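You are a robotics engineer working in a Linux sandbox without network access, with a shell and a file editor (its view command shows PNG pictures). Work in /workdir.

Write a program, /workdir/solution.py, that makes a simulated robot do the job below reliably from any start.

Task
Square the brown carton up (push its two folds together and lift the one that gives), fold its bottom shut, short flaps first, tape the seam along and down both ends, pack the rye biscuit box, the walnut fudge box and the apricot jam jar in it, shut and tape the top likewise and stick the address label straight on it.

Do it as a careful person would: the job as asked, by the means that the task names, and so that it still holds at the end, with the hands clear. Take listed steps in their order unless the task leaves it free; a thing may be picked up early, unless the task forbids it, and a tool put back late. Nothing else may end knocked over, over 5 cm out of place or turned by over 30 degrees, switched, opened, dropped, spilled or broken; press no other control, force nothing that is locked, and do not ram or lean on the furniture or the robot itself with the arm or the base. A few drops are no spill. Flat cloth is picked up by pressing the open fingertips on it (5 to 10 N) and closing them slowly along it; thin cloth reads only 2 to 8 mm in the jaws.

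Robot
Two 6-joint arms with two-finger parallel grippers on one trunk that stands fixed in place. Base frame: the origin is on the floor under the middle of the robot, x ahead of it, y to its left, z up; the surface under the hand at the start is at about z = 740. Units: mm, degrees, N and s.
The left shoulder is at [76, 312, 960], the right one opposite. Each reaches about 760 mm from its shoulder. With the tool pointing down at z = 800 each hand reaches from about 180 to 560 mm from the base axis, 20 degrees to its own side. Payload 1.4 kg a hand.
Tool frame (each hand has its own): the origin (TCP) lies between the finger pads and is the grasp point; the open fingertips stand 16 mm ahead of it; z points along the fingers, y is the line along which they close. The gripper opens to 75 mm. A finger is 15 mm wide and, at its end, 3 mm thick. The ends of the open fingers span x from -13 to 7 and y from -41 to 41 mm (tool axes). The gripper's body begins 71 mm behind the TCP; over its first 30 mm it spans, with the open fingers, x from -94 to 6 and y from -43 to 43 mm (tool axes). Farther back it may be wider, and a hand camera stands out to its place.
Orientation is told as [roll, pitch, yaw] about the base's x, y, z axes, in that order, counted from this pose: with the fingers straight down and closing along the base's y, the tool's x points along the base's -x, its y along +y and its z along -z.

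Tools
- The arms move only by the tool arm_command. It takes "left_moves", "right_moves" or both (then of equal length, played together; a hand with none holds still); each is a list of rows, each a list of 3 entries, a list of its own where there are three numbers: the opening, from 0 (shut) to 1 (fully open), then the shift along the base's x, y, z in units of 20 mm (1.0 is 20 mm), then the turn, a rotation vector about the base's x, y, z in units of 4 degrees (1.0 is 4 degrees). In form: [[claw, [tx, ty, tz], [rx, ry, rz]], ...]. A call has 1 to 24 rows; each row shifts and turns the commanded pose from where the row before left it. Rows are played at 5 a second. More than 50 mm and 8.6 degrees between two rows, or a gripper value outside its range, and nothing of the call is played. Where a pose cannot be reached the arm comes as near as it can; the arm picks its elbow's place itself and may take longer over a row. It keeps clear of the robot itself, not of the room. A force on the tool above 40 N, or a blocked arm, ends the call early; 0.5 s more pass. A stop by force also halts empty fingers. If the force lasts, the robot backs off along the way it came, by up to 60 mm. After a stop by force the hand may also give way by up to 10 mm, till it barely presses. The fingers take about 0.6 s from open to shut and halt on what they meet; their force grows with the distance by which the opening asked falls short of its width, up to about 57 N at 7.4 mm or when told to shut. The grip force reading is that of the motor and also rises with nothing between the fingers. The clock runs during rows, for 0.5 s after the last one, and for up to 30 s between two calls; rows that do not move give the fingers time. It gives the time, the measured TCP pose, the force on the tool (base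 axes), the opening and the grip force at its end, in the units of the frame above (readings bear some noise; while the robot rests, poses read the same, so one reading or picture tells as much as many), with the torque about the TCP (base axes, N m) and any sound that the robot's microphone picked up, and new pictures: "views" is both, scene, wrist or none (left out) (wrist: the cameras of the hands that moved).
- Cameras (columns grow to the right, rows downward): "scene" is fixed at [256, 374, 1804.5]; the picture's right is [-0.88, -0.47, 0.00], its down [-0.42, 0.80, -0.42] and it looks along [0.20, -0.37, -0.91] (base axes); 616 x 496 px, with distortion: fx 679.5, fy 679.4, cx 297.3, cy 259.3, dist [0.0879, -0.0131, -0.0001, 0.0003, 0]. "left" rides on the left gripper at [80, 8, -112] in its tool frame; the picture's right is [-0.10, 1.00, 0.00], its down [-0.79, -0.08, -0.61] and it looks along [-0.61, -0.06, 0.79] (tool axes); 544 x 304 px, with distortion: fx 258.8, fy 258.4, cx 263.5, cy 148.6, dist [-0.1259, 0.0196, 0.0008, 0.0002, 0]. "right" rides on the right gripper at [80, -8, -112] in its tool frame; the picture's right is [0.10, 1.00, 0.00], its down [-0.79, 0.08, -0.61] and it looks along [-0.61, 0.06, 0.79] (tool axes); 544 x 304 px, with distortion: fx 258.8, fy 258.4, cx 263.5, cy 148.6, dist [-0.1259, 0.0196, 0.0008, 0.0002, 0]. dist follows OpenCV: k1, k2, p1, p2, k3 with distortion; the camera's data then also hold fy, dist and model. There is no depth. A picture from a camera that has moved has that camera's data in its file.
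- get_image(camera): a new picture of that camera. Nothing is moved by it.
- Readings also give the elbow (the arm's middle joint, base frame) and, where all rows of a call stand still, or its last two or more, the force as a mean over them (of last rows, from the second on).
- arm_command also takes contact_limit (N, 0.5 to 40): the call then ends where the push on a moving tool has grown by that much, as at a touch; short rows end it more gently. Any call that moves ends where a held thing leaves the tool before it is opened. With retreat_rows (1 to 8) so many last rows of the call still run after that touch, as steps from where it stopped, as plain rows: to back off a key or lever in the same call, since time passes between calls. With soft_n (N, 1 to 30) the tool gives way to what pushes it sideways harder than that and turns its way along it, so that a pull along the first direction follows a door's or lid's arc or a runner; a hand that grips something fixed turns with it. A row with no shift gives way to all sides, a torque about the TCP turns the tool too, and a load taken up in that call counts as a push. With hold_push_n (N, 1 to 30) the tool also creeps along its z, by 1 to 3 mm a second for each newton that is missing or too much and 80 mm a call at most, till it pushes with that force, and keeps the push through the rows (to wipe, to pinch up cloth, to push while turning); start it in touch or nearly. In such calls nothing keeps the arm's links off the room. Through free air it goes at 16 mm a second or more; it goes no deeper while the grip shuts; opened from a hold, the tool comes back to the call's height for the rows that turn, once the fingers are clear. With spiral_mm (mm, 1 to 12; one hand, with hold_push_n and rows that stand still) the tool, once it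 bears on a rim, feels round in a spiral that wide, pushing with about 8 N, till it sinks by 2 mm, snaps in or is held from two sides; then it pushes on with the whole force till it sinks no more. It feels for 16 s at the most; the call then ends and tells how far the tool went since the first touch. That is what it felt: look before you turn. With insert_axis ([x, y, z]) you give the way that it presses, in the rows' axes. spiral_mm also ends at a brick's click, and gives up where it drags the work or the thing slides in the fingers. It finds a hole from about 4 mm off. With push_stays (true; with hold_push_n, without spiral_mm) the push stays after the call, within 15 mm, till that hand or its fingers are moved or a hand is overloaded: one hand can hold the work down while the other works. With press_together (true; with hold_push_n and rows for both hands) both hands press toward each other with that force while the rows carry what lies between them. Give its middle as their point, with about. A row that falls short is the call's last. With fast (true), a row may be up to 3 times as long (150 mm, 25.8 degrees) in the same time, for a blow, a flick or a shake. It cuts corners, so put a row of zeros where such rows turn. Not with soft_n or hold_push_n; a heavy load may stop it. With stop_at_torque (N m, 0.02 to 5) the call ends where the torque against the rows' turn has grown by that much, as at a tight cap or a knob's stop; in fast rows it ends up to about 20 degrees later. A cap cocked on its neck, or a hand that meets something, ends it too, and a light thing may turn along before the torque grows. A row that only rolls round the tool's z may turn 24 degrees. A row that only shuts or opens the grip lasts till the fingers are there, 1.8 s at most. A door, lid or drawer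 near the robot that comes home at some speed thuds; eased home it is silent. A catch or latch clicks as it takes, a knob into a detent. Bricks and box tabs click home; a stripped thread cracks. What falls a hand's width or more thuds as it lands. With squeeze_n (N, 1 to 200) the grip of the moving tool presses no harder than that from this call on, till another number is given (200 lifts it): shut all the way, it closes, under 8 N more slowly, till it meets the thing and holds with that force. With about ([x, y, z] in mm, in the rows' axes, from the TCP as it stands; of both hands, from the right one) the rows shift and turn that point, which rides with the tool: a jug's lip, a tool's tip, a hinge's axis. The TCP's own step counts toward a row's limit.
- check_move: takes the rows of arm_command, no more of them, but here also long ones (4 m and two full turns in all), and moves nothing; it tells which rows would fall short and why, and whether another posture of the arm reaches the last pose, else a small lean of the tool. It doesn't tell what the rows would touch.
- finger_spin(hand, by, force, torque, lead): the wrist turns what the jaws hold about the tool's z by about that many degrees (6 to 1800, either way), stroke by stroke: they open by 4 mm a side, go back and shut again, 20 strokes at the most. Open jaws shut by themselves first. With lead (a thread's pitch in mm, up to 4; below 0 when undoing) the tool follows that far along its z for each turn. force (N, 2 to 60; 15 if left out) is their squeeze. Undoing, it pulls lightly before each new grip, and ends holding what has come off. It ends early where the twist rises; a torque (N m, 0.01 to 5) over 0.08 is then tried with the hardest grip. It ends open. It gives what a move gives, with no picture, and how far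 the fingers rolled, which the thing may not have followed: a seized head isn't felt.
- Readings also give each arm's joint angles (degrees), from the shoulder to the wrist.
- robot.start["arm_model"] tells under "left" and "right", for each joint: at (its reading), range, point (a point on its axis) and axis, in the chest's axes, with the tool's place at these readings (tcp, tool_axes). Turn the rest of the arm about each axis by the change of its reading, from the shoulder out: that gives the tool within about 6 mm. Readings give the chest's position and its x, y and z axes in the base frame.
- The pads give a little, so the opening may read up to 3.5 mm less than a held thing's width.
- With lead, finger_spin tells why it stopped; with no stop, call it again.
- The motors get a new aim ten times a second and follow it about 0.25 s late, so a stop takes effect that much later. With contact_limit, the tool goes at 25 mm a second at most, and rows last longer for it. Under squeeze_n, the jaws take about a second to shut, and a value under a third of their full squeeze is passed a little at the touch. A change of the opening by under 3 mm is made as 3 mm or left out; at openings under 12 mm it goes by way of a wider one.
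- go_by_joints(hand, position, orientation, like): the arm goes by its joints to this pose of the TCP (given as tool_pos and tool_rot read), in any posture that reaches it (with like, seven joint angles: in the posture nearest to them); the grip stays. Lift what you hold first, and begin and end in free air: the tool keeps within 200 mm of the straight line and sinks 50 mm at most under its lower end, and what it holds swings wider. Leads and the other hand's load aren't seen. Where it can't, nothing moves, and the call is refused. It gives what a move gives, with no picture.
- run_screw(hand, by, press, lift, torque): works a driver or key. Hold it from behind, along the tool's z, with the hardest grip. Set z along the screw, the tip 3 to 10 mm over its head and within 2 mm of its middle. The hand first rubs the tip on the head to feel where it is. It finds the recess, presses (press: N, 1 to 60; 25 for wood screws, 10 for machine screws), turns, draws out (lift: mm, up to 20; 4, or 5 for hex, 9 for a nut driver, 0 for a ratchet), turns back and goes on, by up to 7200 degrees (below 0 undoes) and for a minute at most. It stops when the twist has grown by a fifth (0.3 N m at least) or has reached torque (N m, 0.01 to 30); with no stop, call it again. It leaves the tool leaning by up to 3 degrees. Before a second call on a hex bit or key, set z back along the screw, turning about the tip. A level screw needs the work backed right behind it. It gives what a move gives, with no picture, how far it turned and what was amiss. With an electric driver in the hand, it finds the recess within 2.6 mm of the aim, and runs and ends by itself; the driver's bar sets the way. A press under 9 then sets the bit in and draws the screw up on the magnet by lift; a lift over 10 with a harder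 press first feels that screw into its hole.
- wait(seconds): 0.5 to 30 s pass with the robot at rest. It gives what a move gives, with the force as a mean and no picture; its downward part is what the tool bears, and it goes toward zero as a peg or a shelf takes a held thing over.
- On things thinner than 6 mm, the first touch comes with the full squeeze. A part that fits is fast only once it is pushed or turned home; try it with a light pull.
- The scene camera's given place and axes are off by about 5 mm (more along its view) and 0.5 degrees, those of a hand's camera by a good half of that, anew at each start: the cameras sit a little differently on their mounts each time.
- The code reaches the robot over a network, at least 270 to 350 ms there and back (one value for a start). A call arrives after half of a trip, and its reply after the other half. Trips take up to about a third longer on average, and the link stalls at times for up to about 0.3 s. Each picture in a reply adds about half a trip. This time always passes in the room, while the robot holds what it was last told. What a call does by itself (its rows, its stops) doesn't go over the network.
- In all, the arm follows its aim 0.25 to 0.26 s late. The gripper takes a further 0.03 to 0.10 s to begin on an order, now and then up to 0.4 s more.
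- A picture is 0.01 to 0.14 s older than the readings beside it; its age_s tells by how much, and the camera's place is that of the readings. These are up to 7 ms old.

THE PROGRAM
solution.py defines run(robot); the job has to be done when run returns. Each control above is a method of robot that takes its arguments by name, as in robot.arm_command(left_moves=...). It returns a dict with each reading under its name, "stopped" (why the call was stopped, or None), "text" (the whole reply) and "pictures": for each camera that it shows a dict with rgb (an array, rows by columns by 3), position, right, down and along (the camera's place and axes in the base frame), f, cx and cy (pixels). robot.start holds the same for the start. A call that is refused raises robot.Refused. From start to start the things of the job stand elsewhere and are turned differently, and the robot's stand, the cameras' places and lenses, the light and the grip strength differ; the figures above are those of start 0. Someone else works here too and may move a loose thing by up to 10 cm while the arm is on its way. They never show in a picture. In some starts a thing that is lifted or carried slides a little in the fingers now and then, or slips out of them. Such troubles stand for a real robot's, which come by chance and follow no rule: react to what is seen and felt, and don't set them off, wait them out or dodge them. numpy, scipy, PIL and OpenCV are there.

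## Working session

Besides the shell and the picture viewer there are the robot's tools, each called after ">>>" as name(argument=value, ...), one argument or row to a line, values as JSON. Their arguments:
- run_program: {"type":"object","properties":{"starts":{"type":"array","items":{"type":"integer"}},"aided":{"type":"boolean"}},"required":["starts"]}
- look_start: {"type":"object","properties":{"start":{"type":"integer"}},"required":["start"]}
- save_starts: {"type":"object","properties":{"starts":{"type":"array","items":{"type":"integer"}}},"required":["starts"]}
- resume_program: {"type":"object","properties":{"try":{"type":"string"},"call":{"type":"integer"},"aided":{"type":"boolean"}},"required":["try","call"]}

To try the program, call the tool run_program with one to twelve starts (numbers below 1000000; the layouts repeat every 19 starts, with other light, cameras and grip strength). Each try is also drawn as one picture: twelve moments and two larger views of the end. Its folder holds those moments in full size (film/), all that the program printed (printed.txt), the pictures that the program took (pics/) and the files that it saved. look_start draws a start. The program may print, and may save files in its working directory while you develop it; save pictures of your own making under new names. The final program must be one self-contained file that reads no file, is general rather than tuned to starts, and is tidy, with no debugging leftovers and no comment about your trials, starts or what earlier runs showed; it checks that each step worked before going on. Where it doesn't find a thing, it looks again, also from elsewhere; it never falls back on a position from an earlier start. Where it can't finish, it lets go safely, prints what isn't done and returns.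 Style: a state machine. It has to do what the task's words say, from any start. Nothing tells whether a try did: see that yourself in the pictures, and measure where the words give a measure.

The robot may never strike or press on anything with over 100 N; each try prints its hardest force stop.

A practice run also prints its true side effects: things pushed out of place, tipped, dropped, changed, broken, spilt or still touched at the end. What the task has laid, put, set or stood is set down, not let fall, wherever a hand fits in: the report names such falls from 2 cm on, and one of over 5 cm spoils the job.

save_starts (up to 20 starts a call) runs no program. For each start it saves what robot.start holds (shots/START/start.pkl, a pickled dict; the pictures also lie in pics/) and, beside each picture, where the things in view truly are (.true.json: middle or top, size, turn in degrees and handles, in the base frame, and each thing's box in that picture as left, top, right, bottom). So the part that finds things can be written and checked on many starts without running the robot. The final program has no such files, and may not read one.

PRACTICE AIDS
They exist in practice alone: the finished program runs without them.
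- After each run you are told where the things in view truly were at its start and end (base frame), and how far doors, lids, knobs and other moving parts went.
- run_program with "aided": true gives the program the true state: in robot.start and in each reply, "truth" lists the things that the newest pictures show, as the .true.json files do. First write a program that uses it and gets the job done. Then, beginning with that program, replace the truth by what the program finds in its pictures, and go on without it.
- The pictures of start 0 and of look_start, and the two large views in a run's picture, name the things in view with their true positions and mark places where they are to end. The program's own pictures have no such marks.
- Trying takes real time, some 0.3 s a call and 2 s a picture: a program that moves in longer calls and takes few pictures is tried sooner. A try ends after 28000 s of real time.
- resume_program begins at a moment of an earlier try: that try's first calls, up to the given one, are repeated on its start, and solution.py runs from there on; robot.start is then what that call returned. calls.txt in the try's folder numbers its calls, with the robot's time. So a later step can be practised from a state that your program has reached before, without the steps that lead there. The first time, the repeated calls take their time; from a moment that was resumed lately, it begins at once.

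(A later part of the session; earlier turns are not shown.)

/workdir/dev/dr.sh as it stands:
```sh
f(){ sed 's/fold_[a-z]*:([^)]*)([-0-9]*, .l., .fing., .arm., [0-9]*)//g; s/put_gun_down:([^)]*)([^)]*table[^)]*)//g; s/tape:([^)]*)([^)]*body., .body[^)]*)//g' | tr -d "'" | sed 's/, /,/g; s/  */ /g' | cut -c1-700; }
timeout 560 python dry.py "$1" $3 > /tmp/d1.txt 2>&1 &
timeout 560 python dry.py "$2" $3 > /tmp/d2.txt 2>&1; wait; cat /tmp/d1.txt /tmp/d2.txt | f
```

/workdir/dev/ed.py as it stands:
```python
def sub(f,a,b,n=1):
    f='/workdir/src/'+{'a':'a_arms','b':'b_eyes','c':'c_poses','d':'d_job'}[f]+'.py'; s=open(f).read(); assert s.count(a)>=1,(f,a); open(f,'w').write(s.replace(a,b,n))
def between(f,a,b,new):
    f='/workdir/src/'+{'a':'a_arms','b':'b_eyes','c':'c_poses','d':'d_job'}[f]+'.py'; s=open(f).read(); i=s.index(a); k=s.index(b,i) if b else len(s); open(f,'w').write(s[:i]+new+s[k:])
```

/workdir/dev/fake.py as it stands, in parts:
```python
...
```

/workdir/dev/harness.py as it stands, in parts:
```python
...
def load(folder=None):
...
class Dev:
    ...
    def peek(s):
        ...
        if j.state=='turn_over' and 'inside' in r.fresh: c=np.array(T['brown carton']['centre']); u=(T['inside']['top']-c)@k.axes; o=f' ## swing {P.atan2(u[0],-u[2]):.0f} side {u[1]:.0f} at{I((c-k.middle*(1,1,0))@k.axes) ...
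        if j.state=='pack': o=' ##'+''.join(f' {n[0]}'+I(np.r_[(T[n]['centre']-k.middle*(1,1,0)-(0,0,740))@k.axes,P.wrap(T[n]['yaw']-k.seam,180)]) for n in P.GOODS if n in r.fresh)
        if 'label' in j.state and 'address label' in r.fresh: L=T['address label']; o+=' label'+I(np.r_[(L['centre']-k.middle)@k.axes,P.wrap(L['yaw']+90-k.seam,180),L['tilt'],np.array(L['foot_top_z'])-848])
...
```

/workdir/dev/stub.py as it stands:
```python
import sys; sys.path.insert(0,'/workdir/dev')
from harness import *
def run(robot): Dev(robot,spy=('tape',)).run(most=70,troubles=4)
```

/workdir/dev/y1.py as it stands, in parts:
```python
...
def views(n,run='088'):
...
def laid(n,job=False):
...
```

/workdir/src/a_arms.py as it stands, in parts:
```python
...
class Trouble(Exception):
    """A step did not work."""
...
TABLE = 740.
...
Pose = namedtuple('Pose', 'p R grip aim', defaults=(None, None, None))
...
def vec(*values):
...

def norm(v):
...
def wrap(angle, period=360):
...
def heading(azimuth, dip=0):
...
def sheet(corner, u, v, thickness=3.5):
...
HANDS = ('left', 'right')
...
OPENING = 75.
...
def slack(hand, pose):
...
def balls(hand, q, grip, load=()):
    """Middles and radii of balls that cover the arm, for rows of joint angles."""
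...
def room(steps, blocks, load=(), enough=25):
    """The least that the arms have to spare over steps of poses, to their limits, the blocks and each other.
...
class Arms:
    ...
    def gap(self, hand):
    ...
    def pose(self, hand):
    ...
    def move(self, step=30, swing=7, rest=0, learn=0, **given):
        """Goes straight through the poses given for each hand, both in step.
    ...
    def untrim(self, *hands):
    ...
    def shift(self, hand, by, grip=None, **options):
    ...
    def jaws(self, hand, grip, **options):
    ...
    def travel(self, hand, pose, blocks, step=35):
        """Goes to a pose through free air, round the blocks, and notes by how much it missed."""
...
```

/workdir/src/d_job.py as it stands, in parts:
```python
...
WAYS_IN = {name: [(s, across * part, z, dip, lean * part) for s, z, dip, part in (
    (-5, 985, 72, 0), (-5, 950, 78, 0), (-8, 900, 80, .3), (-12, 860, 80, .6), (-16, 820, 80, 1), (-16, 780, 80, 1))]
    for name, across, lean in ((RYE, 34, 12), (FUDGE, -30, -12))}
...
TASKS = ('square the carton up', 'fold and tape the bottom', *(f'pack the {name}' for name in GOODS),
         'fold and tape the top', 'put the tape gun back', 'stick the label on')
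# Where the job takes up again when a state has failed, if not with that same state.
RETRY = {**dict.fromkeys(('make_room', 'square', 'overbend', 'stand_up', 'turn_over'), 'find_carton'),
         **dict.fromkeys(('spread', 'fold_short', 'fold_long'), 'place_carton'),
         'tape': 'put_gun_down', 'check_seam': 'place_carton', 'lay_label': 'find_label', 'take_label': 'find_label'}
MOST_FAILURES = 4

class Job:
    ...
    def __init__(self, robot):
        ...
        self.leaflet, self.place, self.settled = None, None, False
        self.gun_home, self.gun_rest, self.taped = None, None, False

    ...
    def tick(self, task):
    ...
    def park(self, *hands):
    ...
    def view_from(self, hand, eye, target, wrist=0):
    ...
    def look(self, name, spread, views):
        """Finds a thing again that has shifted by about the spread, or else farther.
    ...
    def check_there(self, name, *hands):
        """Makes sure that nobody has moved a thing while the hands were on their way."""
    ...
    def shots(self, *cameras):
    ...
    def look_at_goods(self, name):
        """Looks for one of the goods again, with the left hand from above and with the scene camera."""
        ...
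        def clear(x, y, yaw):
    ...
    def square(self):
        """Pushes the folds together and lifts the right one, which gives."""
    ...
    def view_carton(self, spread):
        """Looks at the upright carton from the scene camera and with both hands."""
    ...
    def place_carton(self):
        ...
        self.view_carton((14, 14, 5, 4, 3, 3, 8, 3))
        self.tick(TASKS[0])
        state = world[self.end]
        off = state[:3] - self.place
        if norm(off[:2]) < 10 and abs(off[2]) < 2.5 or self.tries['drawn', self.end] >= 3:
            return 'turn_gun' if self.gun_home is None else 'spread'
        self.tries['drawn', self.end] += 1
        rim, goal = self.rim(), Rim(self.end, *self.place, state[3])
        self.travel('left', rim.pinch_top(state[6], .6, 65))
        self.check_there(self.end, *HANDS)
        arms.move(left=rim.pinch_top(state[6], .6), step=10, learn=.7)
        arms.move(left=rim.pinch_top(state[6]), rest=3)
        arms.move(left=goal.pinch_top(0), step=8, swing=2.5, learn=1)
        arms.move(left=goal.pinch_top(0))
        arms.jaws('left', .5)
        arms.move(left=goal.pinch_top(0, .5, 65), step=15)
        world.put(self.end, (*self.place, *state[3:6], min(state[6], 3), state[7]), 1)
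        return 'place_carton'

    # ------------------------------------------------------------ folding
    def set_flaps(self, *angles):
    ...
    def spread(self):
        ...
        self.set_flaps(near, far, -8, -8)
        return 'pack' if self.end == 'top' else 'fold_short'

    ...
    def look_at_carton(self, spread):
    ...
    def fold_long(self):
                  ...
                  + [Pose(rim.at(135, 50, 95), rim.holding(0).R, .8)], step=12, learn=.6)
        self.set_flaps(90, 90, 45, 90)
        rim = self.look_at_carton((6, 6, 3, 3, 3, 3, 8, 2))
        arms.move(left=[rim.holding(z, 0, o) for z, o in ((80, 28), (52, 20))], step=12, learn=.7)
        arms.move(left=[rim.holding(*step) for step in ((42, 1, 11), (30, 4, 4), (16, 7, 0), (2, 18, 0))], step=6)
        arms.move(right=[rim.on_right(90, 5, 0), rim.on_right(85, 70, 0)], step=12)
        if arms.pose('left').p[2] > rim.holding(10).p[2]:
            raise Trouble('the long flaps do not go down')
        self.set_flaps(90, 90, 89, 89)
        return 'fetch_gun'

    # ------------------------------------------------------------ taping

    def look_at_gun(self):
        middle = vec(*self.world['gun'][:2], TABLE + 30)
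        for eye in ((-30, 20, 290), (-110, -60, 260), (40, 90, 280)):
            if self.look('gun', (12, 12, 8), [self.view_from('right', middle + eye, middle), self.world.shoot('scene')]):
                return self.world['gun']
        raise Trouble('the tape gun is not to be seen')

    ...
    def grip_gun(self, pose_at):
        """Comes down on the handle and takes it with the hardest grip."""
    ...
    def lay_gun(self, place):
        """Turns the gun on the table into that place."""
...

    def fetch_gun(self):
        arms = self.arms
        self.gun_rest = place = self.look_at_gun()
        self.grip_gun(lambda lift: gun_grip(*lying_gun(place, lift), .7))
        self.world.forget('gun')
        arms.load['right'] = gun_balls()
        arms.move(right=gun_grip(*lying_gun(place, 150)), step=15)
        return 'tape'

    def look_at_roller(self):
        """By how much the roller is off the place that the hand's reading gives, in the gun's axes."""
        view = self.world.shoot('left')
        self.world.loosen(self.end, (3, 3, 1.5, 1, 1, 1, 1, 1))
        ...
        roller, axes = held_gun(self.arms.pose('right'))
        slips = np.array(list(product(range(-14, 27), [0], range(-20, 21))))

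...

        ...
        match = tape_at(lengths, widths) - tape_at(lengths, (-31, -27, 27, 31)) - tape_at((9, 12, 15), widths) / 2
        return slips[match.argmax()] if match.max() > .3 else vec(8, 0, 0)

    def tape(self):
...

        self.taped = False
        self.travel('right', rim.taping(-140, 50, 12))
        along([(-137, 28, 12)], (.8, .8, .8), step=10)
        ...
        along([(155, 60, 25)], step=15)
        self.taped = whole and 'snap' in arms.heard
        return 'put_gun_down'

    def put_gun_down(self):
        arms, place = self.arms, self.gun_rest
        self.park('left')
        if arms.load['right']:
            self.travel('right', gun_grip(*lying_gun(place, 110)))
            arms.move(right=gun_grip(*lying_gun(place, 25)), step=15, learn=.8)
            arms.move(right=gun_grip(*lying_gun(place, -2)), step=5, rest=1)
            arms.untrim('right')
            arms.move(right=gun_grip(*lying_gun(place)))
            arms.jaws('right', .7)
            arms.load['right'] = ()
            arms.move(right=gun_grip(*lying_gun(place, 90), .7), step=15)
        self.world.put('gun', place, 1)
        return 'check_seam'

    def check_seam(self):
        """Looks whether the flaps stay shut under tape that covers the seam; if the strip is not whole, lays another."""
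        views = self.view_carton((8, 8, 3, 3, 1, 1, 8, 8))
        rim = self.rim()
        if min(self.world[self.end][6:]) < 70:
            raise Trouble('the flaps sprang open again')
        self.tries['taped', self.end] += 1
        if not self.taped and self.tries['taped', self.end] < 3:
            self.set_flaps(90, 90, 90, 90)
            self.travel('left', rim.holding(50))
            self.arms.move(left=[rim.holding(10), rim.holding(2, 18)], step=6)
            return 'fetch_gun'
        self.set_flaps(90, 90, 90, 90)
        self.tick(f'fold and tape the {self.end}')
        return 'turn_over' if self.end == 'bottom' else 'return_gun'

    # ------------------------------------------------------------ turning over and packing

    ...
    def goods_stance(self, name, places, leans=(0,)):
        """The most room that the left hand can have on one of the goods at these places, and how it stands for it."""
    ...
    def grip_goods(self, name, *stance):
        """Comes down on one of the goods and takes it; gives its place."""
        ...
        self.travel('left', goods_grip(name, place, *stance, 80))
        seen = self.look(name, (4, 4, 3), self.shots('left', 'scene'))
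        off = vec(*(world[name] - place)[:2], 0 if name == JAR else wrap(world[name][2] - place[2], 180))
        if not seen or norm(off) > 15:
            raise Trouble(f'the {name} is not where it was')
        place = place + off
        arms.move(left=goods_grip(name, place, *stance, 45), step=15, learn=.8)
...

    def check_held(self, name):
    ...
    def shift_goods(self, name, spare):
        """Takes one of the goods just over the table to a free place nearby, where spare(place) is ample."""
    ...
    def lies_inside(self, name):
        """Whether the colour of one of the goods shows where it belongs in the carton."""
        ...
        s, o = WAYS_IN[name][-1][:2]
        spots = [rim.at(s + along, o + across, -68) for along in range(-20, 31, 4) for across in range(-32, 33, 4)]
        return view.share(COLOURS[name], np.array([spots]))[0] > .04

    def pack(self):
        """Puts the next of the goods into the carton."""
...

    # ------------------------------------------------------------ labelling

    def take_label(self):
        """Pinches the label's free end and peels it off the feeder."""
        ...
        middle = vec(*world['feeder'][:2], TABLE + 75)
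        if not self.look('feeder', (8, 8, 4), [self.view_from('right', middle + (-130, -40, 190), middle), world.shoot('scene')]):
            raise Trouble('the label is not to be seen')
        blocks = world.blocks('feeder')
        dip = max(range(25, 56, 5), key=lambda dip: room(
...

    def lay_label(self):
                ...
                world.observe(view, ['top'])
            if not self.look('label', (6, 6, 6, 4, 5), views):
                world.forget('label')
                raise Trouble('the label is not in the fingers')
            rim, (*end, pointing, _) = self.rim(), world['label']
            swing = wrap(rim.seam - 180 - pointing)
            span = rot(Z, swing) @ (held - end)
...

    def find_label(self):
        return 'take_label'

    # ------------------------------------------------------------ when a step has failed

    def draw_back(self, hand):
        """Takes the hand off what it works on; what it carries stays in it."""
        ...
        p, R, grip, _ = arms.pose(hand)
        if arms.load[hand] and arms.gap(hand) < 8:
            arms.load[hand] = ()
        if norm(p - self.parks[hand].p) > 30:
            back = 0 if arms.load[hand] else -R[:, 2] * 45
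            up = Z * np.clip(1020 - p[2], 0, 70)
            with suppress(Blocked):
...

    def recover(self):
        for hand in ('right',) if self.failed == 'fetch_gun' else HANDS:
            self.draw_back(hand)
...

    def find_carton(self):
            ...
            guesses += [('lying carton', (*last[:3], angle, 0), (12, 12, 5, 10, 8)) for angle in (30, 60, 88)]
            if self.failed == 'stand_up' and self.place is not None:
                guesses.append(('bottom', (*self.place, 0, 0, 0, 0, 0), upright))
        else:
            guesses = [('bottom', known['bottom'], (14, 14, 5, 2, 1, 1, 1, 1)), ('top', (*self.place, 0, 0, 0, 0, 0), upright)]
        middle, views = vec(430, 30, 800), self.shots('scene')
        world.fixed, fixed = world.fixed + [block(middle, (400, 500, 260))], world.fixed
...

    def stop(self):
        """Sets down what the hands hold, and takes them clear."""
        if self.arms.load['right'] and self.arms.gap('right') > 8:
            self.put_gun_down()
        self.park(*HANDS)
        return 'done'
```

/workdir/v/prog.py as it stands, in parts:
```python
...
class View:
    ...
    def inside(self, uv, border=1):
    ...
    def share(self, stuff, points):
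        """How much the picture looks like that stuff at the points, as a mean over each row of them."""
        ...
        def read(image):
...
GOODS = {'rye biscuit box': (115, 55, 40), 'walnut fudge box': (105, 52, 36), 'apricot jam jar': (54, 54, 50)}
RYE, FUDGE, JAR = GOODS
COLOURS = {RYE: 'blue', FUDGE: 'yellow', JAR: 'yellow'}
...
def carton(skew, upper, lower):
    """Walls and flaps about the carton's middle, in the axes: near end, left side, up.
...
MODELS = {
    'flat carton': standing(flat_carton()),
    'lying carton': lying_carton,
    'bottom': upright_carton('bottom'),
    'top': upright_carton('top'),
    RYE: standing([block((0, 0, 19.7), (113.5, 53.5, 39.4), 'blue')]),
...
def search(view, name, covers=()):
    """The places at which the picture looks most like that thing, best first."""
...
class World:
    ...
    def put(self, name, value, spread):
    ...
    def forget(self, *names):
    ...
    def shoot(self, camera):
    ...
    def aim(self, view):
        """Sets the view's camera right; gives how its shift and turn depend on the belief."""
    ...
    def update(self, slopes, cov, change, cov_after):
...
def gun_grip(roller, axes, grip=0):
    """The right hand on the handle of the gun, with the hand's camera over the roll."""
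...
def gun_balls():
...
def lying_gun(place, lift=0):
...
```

```bash
cd /workdir/runs; d=$(ls -d 13[3-9]* | tail -1); echo $d; head -19 $d/log.txt | sed -e 's/ fold_shor t[0-9]*//; s/ g[0-9]*//g' | cut -c1-150; grep -E "^ *\[(20[0-9]|23[0-9])\] look bot" 132_start80/log.txt | cut -c1-120;  grep -E "^ *\[(15[0-9]|18[0-9])\] look bot" 132_start84/log.txt | cut -c1-120
```

```text
133_start80
229 |r (-44,-147,88) e(4,-2,-5) F(-4,2,-1)  ## box(11,-4,2,-11,0,0,-4,-9)
232 |l (125,128,86) e(-1,4,-7) F(-3,3,0)  ## box(11,-4,2,-11,0,0,-4,-9)
 [235] look bottom 0.47 true(426,42,155,-11,0,0,-4,-9) err(11,-4,-1,0,-2,1,1,0) s175/390 r80/144 l88/219
236 |l (145,11,48) e(1,4,-5) F(-1,-1,0)  ## box(12,-1,1,-11,0,0,-4,-9)
238 |r (-85,-14,65) e(6,-2,-4) F(3,-3,-2)  ## box(12,-1,1,-11,0,0,-4,-9)
243 |l (124,4,51) e(2,4,-7) F(2,0,0) |r (-71,-7,67) e(4,-1,-6) F(-4,4,1)  ## box(12,-1,1,-11,0,0,-4,-9)
245 |l (103,-2,54) e(2,5,-9) F(4,0,0) |r (-50,-5,71) e(-3,1,-4) F(-1,-1,0)  ## box(22,-40,25,-26,2,3,-4,-9)
247 |l (79,-5,59) e(3,4,-8) F(3,0,-2) |r (-58,-4,70) e(-2,2,-4) F(-2,1,0)  ## box(14,-39,26,-38,3,4,-4,-9)
249 |l (54,-7,48) e(-6,3,4) F(5,0,3) |r (-66,-6,70) e(0,1,-4) F(-1,0,-1)  ## box(1,-41,26,-46,5,5,-8,-9)
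251 |l (40,-16,16) e(-23,-1,19) F(5,1,15) |r (-77,-8,69) e(2,0,-5) F(2,-3,-2)  ## box(-11,-42,29,-50,13,3,-13,-9)
253 |l (115,-5,9) e(-20,-2,33) F(3,0,10)  ## box(24,-29,33,-21,-2,1,-7,-9)
255 |r (-91,-12,76) e(3,0,-4) F(4,-4,-2)  ## box(24,-29,33,-21,-2,1,-7,-9)
257 |l (109,-6,6) e(-24,-4,43) F(5,0,13) |r (-86,-9,73) e(4,-1,-5) F(-4,4,2)  ## box(20,-29,33,-23,-1,1,-8,-9)
259 |l (105,-6,9) e(-19,-3,36) F(4,0,11) |r (-60,-4,75) e(-5,1,-3) F(2,-4,-2)  ## box(19,-29,34,-26,-1,6,-8,-9)
261 |l (105,-5,9) e(-19,-2,37) F(3,0,9) |r (-51,4,67) e(-8,7,0) F(2,-4,0)  ## box(22,-24,36,-29,-1,10,-8,-9)
263 |l (105,-5,7) e(-21,-3,38) F(2,0,11) |r (-46,5,50) e(-11,13,3) F(-2,-1,2)  ## box(28,-24,37,-34,-1,9,-9,-9)
265 |l (105,-2,11) e(-18,-7,31) F(2,-2,7) |r (-35,-17,11) e(-4,11,0) F(1,-2,2)  ## box(39,-23,37,-42,0,1,-9,-14)
267 |l (87,9,38) e(6,4,-9) F(5,0,-2) |r (-30,-21,7) e(-3,3,-1) F(-2,-2,3)  ## box(44,-10,30,-50,4,6,-9,-12)
269 |l (55,-15,19) e(-22,-11,24) F(4,-3,12)  ## box(25,-23,36,-71,5,3,-13,-20)
 [206] look bottom 0.46 true(427,46,154,-11,0,0,2,1) err(10,-4,-1,0,-2,1,1,-1) s184/394 r83/197 l89/222
 [233] look bottom 0.47 true(426,42,155,-11,0,0,-4,-9) err(11,-5,-1,0,-2,1,1,0) s172/388 r86/144 l84/218
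 [158] look bottom 0.45 true(407,20,149,-7,0,0,1,1) err(3,-2,0,0,0,0,0,0) s144/376 r113/206 l99/212
 [184] look bottom 0.47 true(405,17,149,-6,0,0,-8,-9) err(3,-2,0,0,-1,0,0,0) s153/349 r109/209 l107/207
```

```bash
cd /workdir; sed -n '/^class Rim/,/def folding_near/p' src/c_poses.py; grep -n -A12 "^def pushing" src/a_arms.py;  grep -n -A4 "^def crease" src/c_poses.py
```

```text
class Rim:
    """The upright carton's upper end: s runs along the seam to the near end, o to the left, z up from the hinges."""

    def __init__(self, end, x, y, seam, skew=0):
        self.end, self.seam, self.skew = end, seam, skew
        self.middle, self.axes = vec(x, y, RIM[end]), seam_axes(seam)
        self.a, self.d = self.axes[:, 0], self.axes[:, 1]

    def at(self, s, o, z):
        return self.middle + self.axes @ vec(s, o, z)

    def way(self, s, o, z):
        return self.axes @ vec(s, o, z)

    def flap(self, name, angle, reach, along, gap):
        """A point on the outer face of a flap, and the direction that folds it."""
        across = self.way(sin(self.skew), cos(self.skew), 0)
        sign = 1 if name in ('near', 'left') else -1
        if name in ('near', 'far'):
            hinge, out = self.at(sign * LONG, 0, -4) + across * along, sign * np.cross(Z, across)
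        else:
            hinge, out = self.at(along, 0, 0) + sign * WIDE * across, sign * self.d
        normal = out * cos(angle) + Z * sin(angle)
        return hinge + (Z * cos(angle) - out * sin(angle)) * reach + normal * gap, -normal

    def from_near(self, dip, roll=0):
        return rot(self.a, roll) @ frame(heading(self.seam + 180, dip), y=self.d)

    def from_right(self, dip, roll=0):
        return rot(self.d, roll) @ frame(heading(self.seam - 90, dip), y=self.a)

    def tipped(self, tilt, last_angle, lift=0):
        """The right hand on the left flap while the carton is tilted on the lower edge of its right side."""
        hinge = self.at(0, 154 * sin(tilt) - 181 * cos(tilt) - WIDE, 181 * sin(tilt) + 154 * cos(tilt) - 182 + lift)
        return flap_pinch(hinge, self.seam - 90, np.interp(tilt, (55, 90), (70, last_angle)))

    def spreading(self, out, z, force=0):
        """Both hands inside, bearing outward on the long flaps."""
        left, right, half = self.from_near(58, 18), self.from_right(52), WIDE * cos(self.skew) + out
        along = WIDE * sin(self.skew)
        return {'left': touching('left', self.at(15 + along, half, z), left, self.d * force, 0, vec(-3, 11, -12)),
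                'right': touching('right', self.at(15 - along, -half, z), right, -self.d * force, 0, vec(7, 0, -12))}

    def on_near(self, angle, gap=0, effort=1):
        """The left hand's fingertips near the edge of the near flap."""
        point, way = self.flap('near', angle, 63, 0, gap)
        dip = np.interp(angle, (15, 45, 85), (40, 42, 46) if self.end == 'top' else (22, 32, 44))
        return touching('left', point, self.from_near(dip), way * (crease(angle, 63) * effort + .01))

    def on_creased(self, angle, gap=0):
        """The left hand on the near flap once it is creased, low enough to leave room for the right one."""
        point, way = self.flap('near', angle, 45, 8, gap)
        return touching('left', point, self.from_near(36), way * (6.5 * ramp(angle - 2 * gap, 50, 92) + .01))

    def behind_near(self, gap, z=-18, force=0):
        """The left hand's fingertips behind the near wall, just under its hinge."""
        R = self.from_near(40 if self.end == 'top' else 22)
        return touching('left', self.at(LONG + 2 + gap, 0, z), R, -self.a * (force + .01))

    def on_far(self, angle, reach, along, gap=0, grip=1):
        """The far one of the right hand's open fingers on the far flap."""
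        point, way = self.flap('far', angle, reach, along, gap)
        R = self.from_right(np.interp(angle, (0, 40, 90), (42, 50, 67)), np.interp(angle, (0, 60), (12, 20)))
        return touching('right', point, R, way * crease(angle, reach), grip, vec(7, -grip * OPENING / 2, 16))

    def folding_near(self, angle, gap=0):
210:def pushing(hand, pose, *loads):
211-    """What to command so that the soft joints leave the tool at pose while it exerts loads (force, point)."""
212-    q = solve(hand, pose.p, pose.R)[0]
213-    points, axes = (part[0] for part in chain(hand, q)[2:])
214-    torque = sum((np.cross(at - points, force) * axes).sum(1) for force, at in loads) / 1000
215-    return pose_of(hand, q + np.degrees(torque / STIFFNESS))._replace(grip=pose.grip, aim=pose.p)
216-
217-
218-def tip_corner(R, along, grip=0):
219-    """The corner of the fingertips that leads along that direction, in tool axes."""
220-    local = R.T @ along
221-    return vec(7 if local[0] > 0 else -13, (3 + grip * OPENING / 2) * np.sign(local[1]), 16)
222-
153:def crease(angle, reach):
154-    """The force that holds a flap at that angle."""
155-    return np.interp(angle, (0, 12, 100), (0, 340, 420)) / reach
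156-
157-
```

```bash
cd /workdir/runs; for d in 131_* 132_*; do python - $d <<'E'
import sys,re
L=open(sys.argv[1]+'/log.txt').read().split('\n')
ly=[re.search(r'true\(([^)]*)\) err\(([^)]*)',l).groups() for l in L if 'look lying' in l and ' NO ' not in l]
bo=[re.search(r'true\(([^)]*)\)',l).group(1).split(',')[3] for l in L if 'look bottom' in l and ' NO ' not in l]
if ly: print(sys.argv[1][9:],[a.split(',')[3]+'/'+b.split(',')[3] for a,b in ly[-2:]],bo[:5],end=' ; ')
E
done; echo; grep -E "^(17[2-9]|18[0-6]) " 132_start80/log.txt | sed -e 's/ stand_up t[0-9]*//' | cut -c1-90; sed -n '/def pinch_top/,/^$/p' ../src/c_poses.py;  grep -n -A6 "^def flap_pinch" ../src/c_poses.py
```

```text
57 ['-/-', '92/0'] ['1'] ; 58 ['-/-', '92/0'] ['-2'] ; 59 ['-/-', '92/0'] ['0', '0'] ; 61 ['-/-', '92/0'] ['-3', '-3'] ; 63 ['-/-', '92/0'] ['-5'] ; 65 ['-/-', '92/1'] ['-1', '-1'] ; 66 ['-/-', '92/0'] ['-3', '-3'] ; 71 ['-/-', '-/-'] [] ; 73 ['-/-', '92/-1'] ['2', '1'] ; 76 ['-/-', '92/0'] ['0', '-1', '2', '-2', '-2'] ; 77 ['-/-', '92/1'] ['0', '-1', '1', '-3', '-2'] ; 78 ['-/-', '92/0'] ['0', '-2', '2', '-1', '-1'] ; 79 ['-/-', '92/0'] ['3', '0', '-1', '2', '-1'] ; 80 ['-/-', '92/-1'] ['-12', '-11', '-11'] ; 81 ['-/-', '92/0'] ['0', '-1', '2', '-1', '-1'] ; 82 ['-/-', '92/0'] ['-1', '-1', '-2', '2', '-3'] ; 83 ['-/-', '92/0'] ['2', '0', '0', '2', '-2'] ; 84 ['-/-', '91/1'] ['-6', '-7', '-6'] ; 85 ['-/-', '92/0'] ['0', '-2', '2', '-2', '-2'] ; 
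172 overbend t426 |r (344,-22,959) e(0,-1,-2) F(0,0,-2) g44 
173 |r (274,24,957) e(-1,0,0) F(0,2,0) g75 
176 |r (247,121,964) e(-2,-1,1) F(0,-6,-2) g64 
179 |r (272,115,900) e(-2,-1,-2) F(0,5,0) g64 
182 |r (297,106,943) e(6,-7,10) F(-2,1,6) g3 
183 |r (401,-19,1033) e(-2,4,-3) F(-2,-2,-2) g3 
184 |r (474,111,985) e(13,27,23) F(2,3,9) g3 
185 |r (470,103,975) e(9,19,13) F(2,3,6) g45 
186 |r (445,65,1004) e(-4,4,-7) F(-1,-1,-2) g45 
    def pinch_top(self, angle, grip=0, back=0):
        """The left hand's fingers round the upper edge of the left flap."""
        R = rot(self.a, -angle) @ self.from_near(58)
        return Pose(self.flap('left', angle, 64, 10, 0)[0] - R[:, 2] * back, R, grip)

121:def flap_pinch(hinge, azimuth, angle, grip=0, reach=52):
122-    """The right hand on a flap that leans toward it, at that angle over the level."""
123-    along = heading(azimuth, angle)
124-    return Pose(hinge - along * reach, frame(along, x=heading(azimuth - 90)), grip)
125-
126-
127-def scooping(hinge, azimuth, dip):
```

```bash
cd /workdir/runs; for s in 76 77 78 79 81 82 83 85; do echo -n "$s:"; grep -E "share (blue|yellow)" 132_start$s/log.txt | awk '{printf " %s%s",substr($3,1,1),$4$5}'; echo; done; sed -n '/^class Arms/,/def route/p' ../src/a_arms.py
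```

```text
76: b[32.1] y[5.9] y[59.2]
77: b[31.5] y[21.] y[59.9]
78: b[30.4] y[18.7] y[55.2]
79: b[32.7] y[22.7] y[56.]
81: b[36.6] y[16.6] y[42.6]
82: b[30.9] y[17.1] y[48.1]
83: b[34.2] y[26.6] y[54.2]
85: b[23.4] y[16.2] y[57.8]
class Arms:
    """Both arms, in true poses: the joints' offsets are taken out of readings and commands."""

    def __init__(self, robot):
        self.robot = robot
        self.reply = robot.start
        self.offsets = {hand: np.zeros(6) for hand in HANDS}
        self.trim = {hand: np.zeros(3) for hand in HANDS}
        self.load = {hand: () for hand in HANDS}
        self.sent = {hand: self.reading(hand) for hand in HANDS}
        self.heard = ''
        self.random = np.random.default_rng(0)

    def gap(self, hand):
        return self.reply[hand + '_finger_gap']

    def force(self, hand):
        return vec(*self.reply[hand + '_ft_force'])

    def reading(self, hand):
        R = Rotation.from_euler('xyz', self.reply[hand + '_tool_rot'], degrees=True).as_matrix() @ DOWN
        return Pose(vec(*self.reply[hand + '_tool_pos']), R, float(np.clip(self.gap(hand) / OPENING, 0, 1)))

    def pose(self, hand):
        reading = self.reading(hand)
        return offset_pose(hand, reading, self.offsets[hand])._replace(grip=reading.grip)

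    def goal(self, hand):
        return offset_pose(hand, self.sent[hand], self.offsets[hand])._replace(grip=self.sent[hand].grip)

    def wait(self, seconds):
        self.reply = self.robot.wait(seconds=seconds)

    def rows(self, hand, poses):
        """The rows that take the hand through the poses; the last one is noted as sent."""
        rows = []
        for pose in poses:
            old, new = self.sent[hand], within_limits(hand, offset_pose(hand, pose, -self.offsets[hand]))
            shift, swing = at_most(new.p - old.p, 49), at_most(turn_of(new.R @ old.R.T), 8.5)
            rows.append([float(pose.grip), (shift / 20).tolist(), (swing / 4).tolist()])
            self.sent[hand] = Pose(old.p + shift, turn(swing) @ old.R, float(pose.grip))
        return rows

    def play(self, tracks, **options):
        """Plays one pose a row for each hand; tells whether a touch that was asked for ended it."""
        first, count = 0, max(map(len, tracks.values()))
        while first < count:
            part = range(first, min(first + 24, count))
            moves = {hand + '_moves': self.rows(hand, [track[min(i, len(track) - 1)] for i in part])
                     for hand, track in tracks.items()}
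            self.reply = self.robot.arm_command(**moves, **options)
            text, stopped = self.reply['text'], str(self.reply['stopped'] or '')
            self.heard += ' '.join(line for line in text.split('\n') if 'heard' in line)
            short = [float(length) for length in re.findall(r'short by ([\d.]+) mm', text)]
            if stopped or short:
                for hand in tracks:
                    self.sent[hand] = self.reading(hand)._replace(grip=self.sent[hand].grip)
            if 'left the tool' in stopped and not any(self.load[hand] for hand in tracks):
                first += max(int(re.search(r'\d+', stopped)[0]) - 1, 1)
            elif stopped and 'contact_limit' in options:
                return True
            elif stopped:
                raise Blocked(stopped)
            else:
                first += 24
        return False

    def move(self, step=30, swing=7, rest=0, learn=0, **given):
        """Goes straight through the poses given for each hand, both in step.

        learn is the share of the last pose's miss that is added to the moves that follow.
        """
        ways = {hand: given.pop(hand) for hand in HANDS if hand in given}
        ways = {hand: way if isinstance(way, list) else [way] for hand, way in ways.items()}
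        now = {hand: self.goal(hand) for hand in ways}
        tracks = {hand: [] for hand in ways}
        for k in range(max(map(len, ways.values()))):
            to = {}
            for hand, way in ways.items():
                p, R, grip, _ = way[min(k, len(way) - 1)]
                to[hand] = Pose(now[hand].p if p is None else p + self.trim[hand],
                                now[hand].R if R is None else R, now[hand].grip if grip is None else grip)
            turns = {hand: turn_of(to[hand].R @ now[hand].R.T) for hand in ways}
            need = max(max(norm(to[hand].p - now[hand].p) / step, norm(turns[hand]) / swing) for hand in ways)
            count = max(int(np.ceil(need - .01)), 1)
            for hand in ways:
                for part in np.arange(1, count + 1) / count:
                    p = now[hand].p + (to[hand].p - now[hand].p) * part
                    tracks[hand].append(Pose(p, turn(turns[hand] * part) @ now[hand].R, to[hand].grip))
            now = to
        touched = self.play({hand: track + track[-1:] * rest for hand, track in tracks.items()}, **given)
        if learn and not touched:
            for hand, way in ways.items():
                self.correct(hand, way[-1], learn)
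        return touched

    def together(self, steps, **options):
        return self.move(**{hand: [step[hand] for step in steps] for hand in steps[0]}, **options)

    def correct(self, hand, pose, share):
        if pose.p is not None:
            miss = (pose.p if pose.aim is None else pose.aim) - self.pose(hand).p
            self.trim[hand] = at_most(self.trim[hand] + share * miss, 16)

    def untrim(self, *hands):
        for hand in hands or HANDS:
            self.trim[hand] = np.zeros(3)

    def shift(self, hand, by, grip=None, **options):
        return self.move(**{hand: Pose(self.goal(hand).p - self.trim[hand] + by, None, grip)}, **options)

    def jaws(self, hand, grip, **options):
        self.move(**{hand: Pose(None, None, grip)}, rest=2, **options)

    def clearance(self, hand, q, grip, blocks):
        """For rows of joint angles, how far each of the arm's balls is from the blocks and the other arm."""
        middles, radii = mine = balls(hand, q, grip, self.load[hand])
        other = self.pose(OTHER[hand])
        theirs = balls(OTHER[hand], solve(OTHER[hand], other.p, other.R)[0], other.grip, self.load[OTHER[hand]])
        things = np.minimum(distances(middles, blocks + BODY), middles[..., 2] - TABLE) - radii
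        return np.minimum(things, gaps(mine, theirs))

    def route(self, hand, start, end, blocks):
```

```bash
cd /workdir/dev; cat > e.py <<'E'
from ed import *
sub('c',"""    def pinch_top(self, angle, grip=0, back=0):""","""    def pinch_right(self, angle, grip=0, back=0):
        \"\"\"The right hand's fingers round the upper edge of the right flap.\"\"\"
        R = flap_pinch(self.middle, self.seam - 90, 66).R
        return Pose(self.flap('right', angle, 62, -15, 0)[0] - R[:, 2] * back, R, grip)

    def pinch_top(self, angle, grip=0, back=0):""")
sub('d',"""        if norm(off[:2]) < 10 and abs(off[2]) < 2.5 or self.tries['drawn', self.end] >= 3:
            return 'turn_gun' if self.gun_home is None else 'spread'
""","""        if min(state[4:6]) > 70 and min(state[6:]) > 30:
            return 'refold'
        if abs(state[3]) > 3.5 and self.end == 'bottom' and self.tries['trued'] < 3:
            return 'true_up'
        if norm(off[:2]) < 10 and abs(off[2]) < 2.5 or self.tries['drawn', self.end] >= 3:
            return 'turn_gun' if self.gun_home is None else 'spread'
""")
sub('d',"""        self.tries['drawn', self.end] += 1
        rim, goal = self.rim(), Rim(self.end, *self.place, state[3])
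        self.travel('left', rim.pinch_top(state[6], .6, 65))
        self.check_there(self.end, *HANDS)
        arms.move(left=rim.pinch_top(state[6], .6), step=10, learn=.7)
        arms.move(left=rim.pinch_top(state[6]), rest=3)
        arms.move(left=goal.pinch_top(0), step=8, swing=2.5, learn=1)
        arms.move(left=goal.pinch_top(0))
        arms.jaws('left', .5)
        arms.move(left=goal.pinch_top(0, .5, 65), step=15)
        world.put(self.end, (*self.place, *state[3:6], min(state[6], 3), state[7]), 1)
        return 'place_carton'
""","""        self.draw_carton()
        arms.jaws('left', .5)
        arms.move(left=self.rim().pinch_top(0, .5, 65), step=15)
        return 'place_carton'

    def draw_carton(self):
        arms, state = self.arms, self.world[self.end]
        self.tries['drawn', self.end] += 1
        rim, goal = self.rim(), Rim(self.end, *self.place, state[3])
        self.travel('left', rim.pinch_top(state[6], .6, 65))
        self.check_there(self.end, *HANDS)
        arms.move(left=rim.pinch_top(state[6], .6), step=10, learn=.7)
        arms.move(left=rim.pinch_top(state[6]), rest=3)
        arms.move(left=goal.pinch_top(0), step=8, swing=2.5, learn=1)
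        arms.move(left=goal.pinch_top(0))
        self.world.put(self.end, (*self.place, *state[3:6], min(state[6], 3), state[7]), 1)

    def true_up(self):
        \"\"\"Takes both long flaps and shifts them against each other, so that the corners are square.\"\"\"
        arms = self.arms
        self.tries['trued'] += 1
        self.draw_carton()
        self.tries['drawn', self.end] -= 1
        rim, state = self.rim(), self.world[self.end]
        goal = Rim(self.end, *self.place, -7 * np.sign(rim.skew))
        self.travel('right', rim.pinch_right(state[7], .7, 55), self.end)
        arms.move(right=rim.pinch_right(state[7] - 4, .7), step=10, learn=.7)
        arms.move(right=[rim.pinch_right(-14, .3), rim.pinch_right(-22)], step=4, rest=3)
        for _ in range(2):
            arms.move(left=goal.pinch_top(0), right=goal.pinch_right(-22), step=3, rest=2, learn=.8)
        arms.move(left=goal.pinch_top(0, .5), right=goal.pinch_right(-10, .6), rest=2)
        arms.move(left=goal.pinch_top(0, .5, 65), right=goal.pinch_right(-10, .6, 65), step=15)
        self.world.put(self.end, (*self.place, 0, *state[4:7], -6), 1)
        return 'place_carton'
""")
sub('d',"self.travel('right', rim.pinch_right(state[7], .7, 55), self.end)","self.travel('right', rim.pinch_right(state[7], .7, 55))")
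sub('d',"return 'pack' if self.end == 'top' else 'fold_short'","return 'pick_goods' if self.end == 'top' else 'fold_short'")
sub('d',"""        \"\"\"Bends the left flap over the short ones, folds the right one, and leaves the left hand on both.\"\"\"""","""        \"\"\"Bends the left flap over the short ones, and then folds the right one.\"\"\"""")
sub('d',"""        self.set_flaps(90, 90, 45, 90)
        rim = self.look_at_carton((6, 6, 3, 3, 3, 3, 8, 2))
""","""        self.set_flaps(90, 90, 45, 90)
        return 'hold_flaps'

    def refold(self):
        \"\"\"Lays the right flap down again after the long flaps have sprung up.\"\"\"
        arms, rim, (left, right) = self.arms, self.rim(), self.world[self.end][6:]
        self.travel('left', Pose(rim.at(135, 50, 95), rim.holding(0).R, .8))
        self.travel('right', rim.on_right(right - 8, 25))
        arms.move(right=[rim.on_right(angle) for angle in np.linspace(right - 8, 88, 4)], step=8)
        arms.untrim()
        arms.move(right=rim.on_right(90, force=13), step=6)
        self.set_flaps(90, 90, left, 90)
        return 'hold_flaps'

    def hold_flaps(self):
        \"\"\"Sets the left hand's open fingers on both long flaps, which frees the right hand.\"\"\"
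        arms, rim = self.arms, self.look_at_carton((6, 6, 3, 3, 3, 3, 8, 2))
""")
between('d',"    def fetch_gun(self):","    def look_at_roller(self):","""    def fetch_gun(self):
        arms, place = self.arms, self.look_at_gun()
        if norm(place - self.gun_rest) > 25:
            self.lay_gun(self.gun_rest)
            place = self.look_at_gun()
        self.grip_gun(lambda lift: gun_grip(*lying_gun(place, lift), .7))
        self.world.forget('gun')
        arms.load['right'] = gun_balls()
        arms.move(right=gun_grip(*lying_gun(place, 170)), step=15)
        return 'tape'

""")
sub('d',"slips = np.array(list(product(range(-14, 27), [0], range(-20, 21))))","slips = np.array(list(product(range(-14, 31), [0], range(-32, 33))))")
sub('d',"""        return slips[match.argmax()] if match.max() > .3 else vec(8, 0, 0)
""","""        slip = slips[match.argmax()] if match.max() > .3 else None
        if (slip is None or abs(slip[2]) > 24) and self.tries['failed', 'tape', self.end] < 2:
            raise Trouble('the tape gun has slipped in the fingers')
        return vec(8, 0, 0) if slip is None else slip
""")
sub('d',"        self.taped = False\n        self.travel('right', rim.taping(-140, 50, 12))","        self.travel('right', rim.taping(-140, 50, 12))")
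between('d',"        self.taped = whole and 'snap' in arms.heard","        self.tries['taped', self.end] += 1","""        self.taped = whole and 'snap' in arms.heard
        return 'put_gun_down'

    def set_gun_down(self):
        arms, place = self.arms, self.gun_rest
        if arms.load['right']:
            self.travel('right', gun_grip(*lying_gun(place, 130)))
            arms.move(right=gun_grip(*lying_gun(place, 60)), step=15, learn=.8)
            arms.move(right=gun_grip(*lying_gun(place, -4)), step=5, rest=1, contact_limit=13)
            arms.untrim('right')
            arms.move(right=arms.pose('right')._replace(grip=0))
            arms.jaws('right', .7)
            arms.load['right'] = ()
            arms.move(right=gun_grip(*lying_gun(place, 100), .7), step=15)
        self.world.put('gun', place, 1)

    def put_gun_down(self):
        self.set_gun_down()
        return 'check_seam'

    def regrip_gun(self):
        \"\"\"Lays the gun down to take it afresh, while the left hand goes on holding the flaps.\"\"\"
        arms, rim = self.arms, self.rim()
        self.set_gun_down()
        if norm(arms.pose('left').p - rim.holding(2).p) > 25:
            return 'check_seam'
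        return 'fetch_gun'

    def check_seam(self):
        \"\"\"Looks whether the flaps stay shut; if the strip did not come off whole, another one is laid.\"\"\"
        self.view_carton((8, 8, 3, 3, 1, 1, 8, 8))
        rim, taped, self.taped = self.rim(), self.taped, False
        if min(self.world[self.end][6:]) < 64:
            raise Trouble('the flaps sprang open again')
""")
sub('d',"if not self.taped and self.tries['taped', self.end] < 3:","if not taped and self.tries['taped', self.end] < 3:")
sub('d',"""        if norm(arms.pose('left').p - rim.holding(2).p) > 25:
            return 'check_seam'
        return 'fetch_gun'
""","""        if norm(arms.pose('left').p - rim.holding(2).p) < 25:
            return 'fetch_gun'
        arms.shift('left', Z * 70, step=15)
        return 'check_seam'
""")
# goods
sub('d',"""        seen = self.look(name, (4, 4, 3), self.shots('left', 'scene'))
        off = vec(*(world[name] - place)[:2], 0 if name == JAR else wrap(world[name][2] - place[2], 180))
        if not seen or norm(off) > 15:
            raise Trouble(f'the {name} is not where it was')
""","""        if not self.look(name, (4, 4, 3), self.shots('left', 'scene')):
            self.look_at_goods(name)
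            self.travel('left', goods_grip(name, place, *stance, 80))
        off = vec(*(world[name] - place)[:2], 0 if name == JAR else wrap(world[name][2] - place[2], 180))
        if norm(off) > 15:
            raise Trouble(f'the {name} is not where it was')
""")
between('d',"    def pack(self):","    # ------------------------------------------------------------ labelling","""    def next_goods(self):
        return next((name for name in GOODS if f'pack the {name}' in self.todo), None)

    def pick_goods(self):
        \"\"\"Lifts the next of the goods, unless it has slipped into the carton.\"\"\"
        arms, name = self.arms, self.next_goods()
        if name is None:
            return 'fold_short'
        self.park('right')
        if self.tries['lifted', name] and self.lies_inside(name):
            return self.packed(name)
        spare, *stance = self.goods_stance(name, [self.look_at_goods(name)])
        if spare < 0 and self.tries['shifted', name] < 2:
            self.tries['shifted', name] += 1
            self.shift_goods(name, lambda place: 15)
            return 'pick_goods'
        place = self.grip_goods(name, *stance)
        self.picked_at = hand = goods_grip(name, place, *stance, 0, 0)
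        arms.load['left'] = [(*((vec(*place[:2], TABLE + 20) + heading(place[2]) * along - hand.p) @ hand.R), 34)
                             for along in ((0,) if name == JAR else (-35, 0, 35))]
        arms.move(left=goods_grip(name, place, *stance, 90, 0), step=15)
        self.tries['lifted', name] += 1
        return 'pack'

    def pack(self):
        \"\"\"Sets what the left hand holds down in the carton.\"\"\"
        arms, name = self.arms, self.next_goods()
        if not arms.load['left']:
            return 'pick_goods'
        way = [self.rim().inside(*step) for step in WAYS_IN[name]]
        self.travel('left', way[0], name, step=25)
        self.check_there('top')
        arms.move(left=way[:-2], step=12, learn=.7)
        if arms.move(left=way[-2:], step=5, contact_limit=16) and arms.pose('left').p[2] > way[-1].p[2] + 50:
            raise Trouble(f'the {name} does not go in')
        self.check_held(name)
        arms.jaws('left', (arms.gap('left') + 10) / OPENING)
        arms.load['left'] = ()
        arms.move(left=[pose for pose in way[::-1] if pose.p[2] > arms.pose('left').p[2] - 15], step=15)
        return self.packed(name)

    def packed(self, name):
        self.world.forget(name)
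        self.tick(f'pack the {name}')
        return 'pick_goods'

""")
sub('d',"""        spots = [rim.at(s + along, o + across, -68) for along in range(-20, 31, 4) for across in range(-32, 33, 4)]
        return view.share(COLOURS[name], np.array([spots]))[0] > .04""","""        spots = [rim.at(s + along, o + across, -68) for along in range(-20, 31, 4) for across in range(-32, 33, 4)]
        return view.share(COLOURS[name], np.array([spots]))[0] > (.3 if name == JAR else .05)""")
sub('d',"self.gun_home, self.gun_rest, self.taped = None, None, False","self.gun_home, self.gun_rest, self.taped, self.picked_at = None, None, False, None")
# label
sub('d',"""        if not self.look('feeder', (8, 8, 4), [self.view_from('right', middle + (-130, -40, 190), middle), world.shoot('scene')]):
            raise Trouble('the label is not to be seen')
""","""        view = self.view_from('right', middle + (-130, -40, 190), middle)
        if not self.look('feeder', (8, 8, 4), [view, world.shoot('scene')]):
            raise Trouble('the label feeder is not to be seen')
        if not self.shows_paper([view], MODELS['feeder'](*world['feeder'])[1]):
            raise Trouble('there is no label on the feeder')
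""")
sub('d',"""    def take_label(self):""","""    def shows_paper(self, views, sheet):
        spots = sheet.mid + (np.array(list(product((-.7, 0, .7), repeat=3))) * sheet.half) @ sheet.axes.T
        for view in views:
            self.world.aim(view)
        return max(view.share('white', spots[None])[0] for view in views) > .25

    def take_label(self):""")
sub('d',"""            if not self.look('label', (6, 6, 6, 4, 5), views):
                world.forget('label')
                raise Trouble('the label is not in the fingers')
""","""            if not (self.look('label', (6, 6, 6, 4, 5), views) or self.shows_paper(views[1:], MODELS['label'](*world['label'])[0])):
                world.forget('label')
                arms.load['right'] = ()
                raise Trouble('the label is not in the fingers')
""")
sub('d',"""        world.forget('label')
        arms.load['right'] = ()
        free, slope""","""        world.forget('label')
        arms.load['right'] = ()
        self.tries['label laid'] += 1
        free, slope""")
between('d',"    def find_label(self):","    # ------------------------------------------------------------ when a step","""    def find_label(self):
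        return 'lay_label' if self.arms.load['right'] else 'press_label' if self.tries['label laid'] else 'take_label'

""")
sub('d',"if arms.load[hand] and arms.gap(hand) < 8:","if arms.gap(hand) < 8 and self.failed != 'lay_label':")
sub('d',"up = Z * np.clip(1020 - p[2], 0, 70)","up = Z * np.clip(1020 - p[2], 0, 180 if arms.load[hand] else 70)")
sub('d',"for hand in ('right',) if self.failed == 'fetch_gun' else HANDS:","for hand in ('right',) if self.failed in ('fetch_gun', 'tape', 'regrip_gun') else HANDS:")
between('d',"RETRY = {","MOST_FAILURES","""RETRY = {**dict.fromkeys(('make_room', 'square', 'overbend', 'stand_up', 'place_carton', 'true_up', 'spread', 'fold_short',
                          'fold_long', 'refold', 'hold_flaps', 'check_seam', 'turn_over'), 'find_carton'),
         'tape': 'regrip_gun', 'lay_label': 'find_label'}
""")
sub('d',"""            if self.failed == 'stand_up' and self.place is not None:
                guesses.append(('bottom', (*self.place, 0, 0, 0, 0, 0), upright))
        else:
            guesses = [('bottom', known['bottom'], (14, 14, 5, 2, 1, 1, 1, 1)), ('top', (*self.place, 0, 0, 0, 0, 0), upright)]
""","""            if self.failed in ('stand_up', 'place_carton'):
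                guesses.append(('bottom', (*self.place, 0, 0, 0, 0, 0), upright))
        elif TASKS[1] not in self.todo and not self.tries['seen', 'top']:
            guesses = [('bottom', known['bottom'], (14, 14, 5, 2, 1, 1, 1, 1)), ('top', (*self.place, 0, 0, 0, 0, 0), upright)]
        else:
            guesses = [(self.end, (*last[:3], *angles), (14, 14, 6, 6, 12, 12, 10, 10)) for angles in (
                (0, 0, 0, -5, -5), (-20, 0, 0, -5, -5), (0, 45, 45, -5, -5), (0, 88, 88, 50, 50), (0, 90, 90, 88, 88))]
""")
sub('d',"""        self.tick(TASKS[0])
        state = world[self.end]""","""        self.tick(TASKS[0])
        self.tries['seen', self.end] += 1
        state = world[self.end]""")
between('d',"    def stop(self):",None,"""    def stop(self):
        \"\"\"Sets down what the hands hold, and takes them clear.\"\"\"
        arms, spot = self.arms, self.picked_at
        if arms.load['left']:
            self.travel('left', spot._replace(p=spot.p + Z * 70), self.next_goods())
            arms.move(left=spot, step=5, contact_limit=12)
            arms.jaws('left', 1)
            arms.load['left'] = ()
        if arms.load['right'] and arms.gap('right') > 8:
            self.set_gun_down()
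        for hand in HANDS:
            self.draw_back(hand)
        self.park(*HANDS)
        return 'done'
""")
sub('d',"if norm(p - self.parks[hand].p) > 30:\n            back","if norm(p - self.parks[hand].p) > 30 and p[2] < 1020:\n            back")
sub('a',"""        middles, radii = mine = balls(hand, q, grip, self.load[hand])
""","""        middles, radii = mine = balls(hand, q, grip, self.load[hand])
""")
E
python e.py; sed -i "s/if j.state=='pack':/if j.state in('pack','pick_goods'):/" harness.py; cp stub.py ../solution.py; sed -i "s/spy=('tape',)/spy=()/; s/most=70/most=90/" ../solution.py
cat > t1.py <<'E'
from harness import *
P=load(); globals().update(vars(P))
for end in ('bottom',):
  for place in ((410,5,144),(430,25,150),(460,40,156),(445,-10,144),(410,40,156)):
    print(place,[round(room([{'left':Rim(end,*place,k).pinch_top(0),'right':Rim(end,*place,k).pinch_right(a,g,b)}],[])) for k,a,g,b in ((-12,0,.7,55),(-12,0,.7,0),(-12,-22,0,0),(7,-22,0,0),(7,-10,.6,65))],[round(slack('right',Rim(end,*place,k).pinch_right(a,g,b))) for k,a,g,b in ((-12,0,.7,55),(7,-22,0,0),(7,-10,.6,65))])
E
python t1.py; grep -n "'pack'\|put_gun_down\|self.taped" dry.py fake.py | head; timeout 280 bash dr.sh "[7]" "[2]" 2>&1 | tail -8 | cut -c1-330
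```

```text
(410, 5, 144) [25, 25, 25, 25, 24] [17, 13, 12]
(430, 25, 150) [18, 21, 18, 10, 8] [9, 5, 4]
(460, 40, 156) [-1, 3, -1, -8, -10] [0, -4, -5]
(445, -10, 144) [23, 25, 23, 15, 13] [11, 7, 6]
(410, 40, 156) [9, 12, 9, 1, -1] [5, 1, -1]
dry.py:5:    j.fold_gives=lambda s,h:[j.arms.together([s.beside(7,h),s.squeezed(9,30,h),s.squeezed(32,16,h)])]; j.tell_carton=lambda g,v:(j.world.forget('flat carton'),j.world.put(*g[1]),'overbend')[2]; j.check_held=lambda n:None; G=[None]; gg=j.grip_goods; j.grip_goods=lambda n,*a:(G.__setitem__(0,n),out.append(n[0]+I(j.world[n])+str(a[1])) if j.state!='pack' or j.tries['shifted',n] else 0,gg(n,*a))[2]; j.look=lambda *a,**k:True; j.shots=lambda *a:[]; j.look_at_roller=lambda:np.zeros(3); j.world.shoot=lambda c:None; w=[None]; r.r['text']='heard rip'; j.check_there=lambda *a:None; j.lies_inside=lambda n:True; j.world.observe=lambda *a,**k:None
dry.py:6:    j.arms.gap=lambda h:max(r.r[h+'_finger_gap'],22 if 'gun' in j.state and h=='right' else 52 if j.state=='pack' and h=='left' else 2.5)
 ~~~~~~~~~~~~~~~~^^^^^^^^^^^^^^^^^^^^^^^^^^^^^^^^^^^^^^^^^^^^^^^
 File "/workdir/v/prog.py",line 2364,in shows_paper
 self.world.aim(view)
 ~~~~~~~~~~~~~~^^^^^^
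 File "/workdir/v/prog.py",line 912,in aim
 camera,slopes = view.camera,np.zeros((6,len(self.mean)))
 ^^^^^^^^^^^
AttributeError: NoneType object has no attribute camera
```

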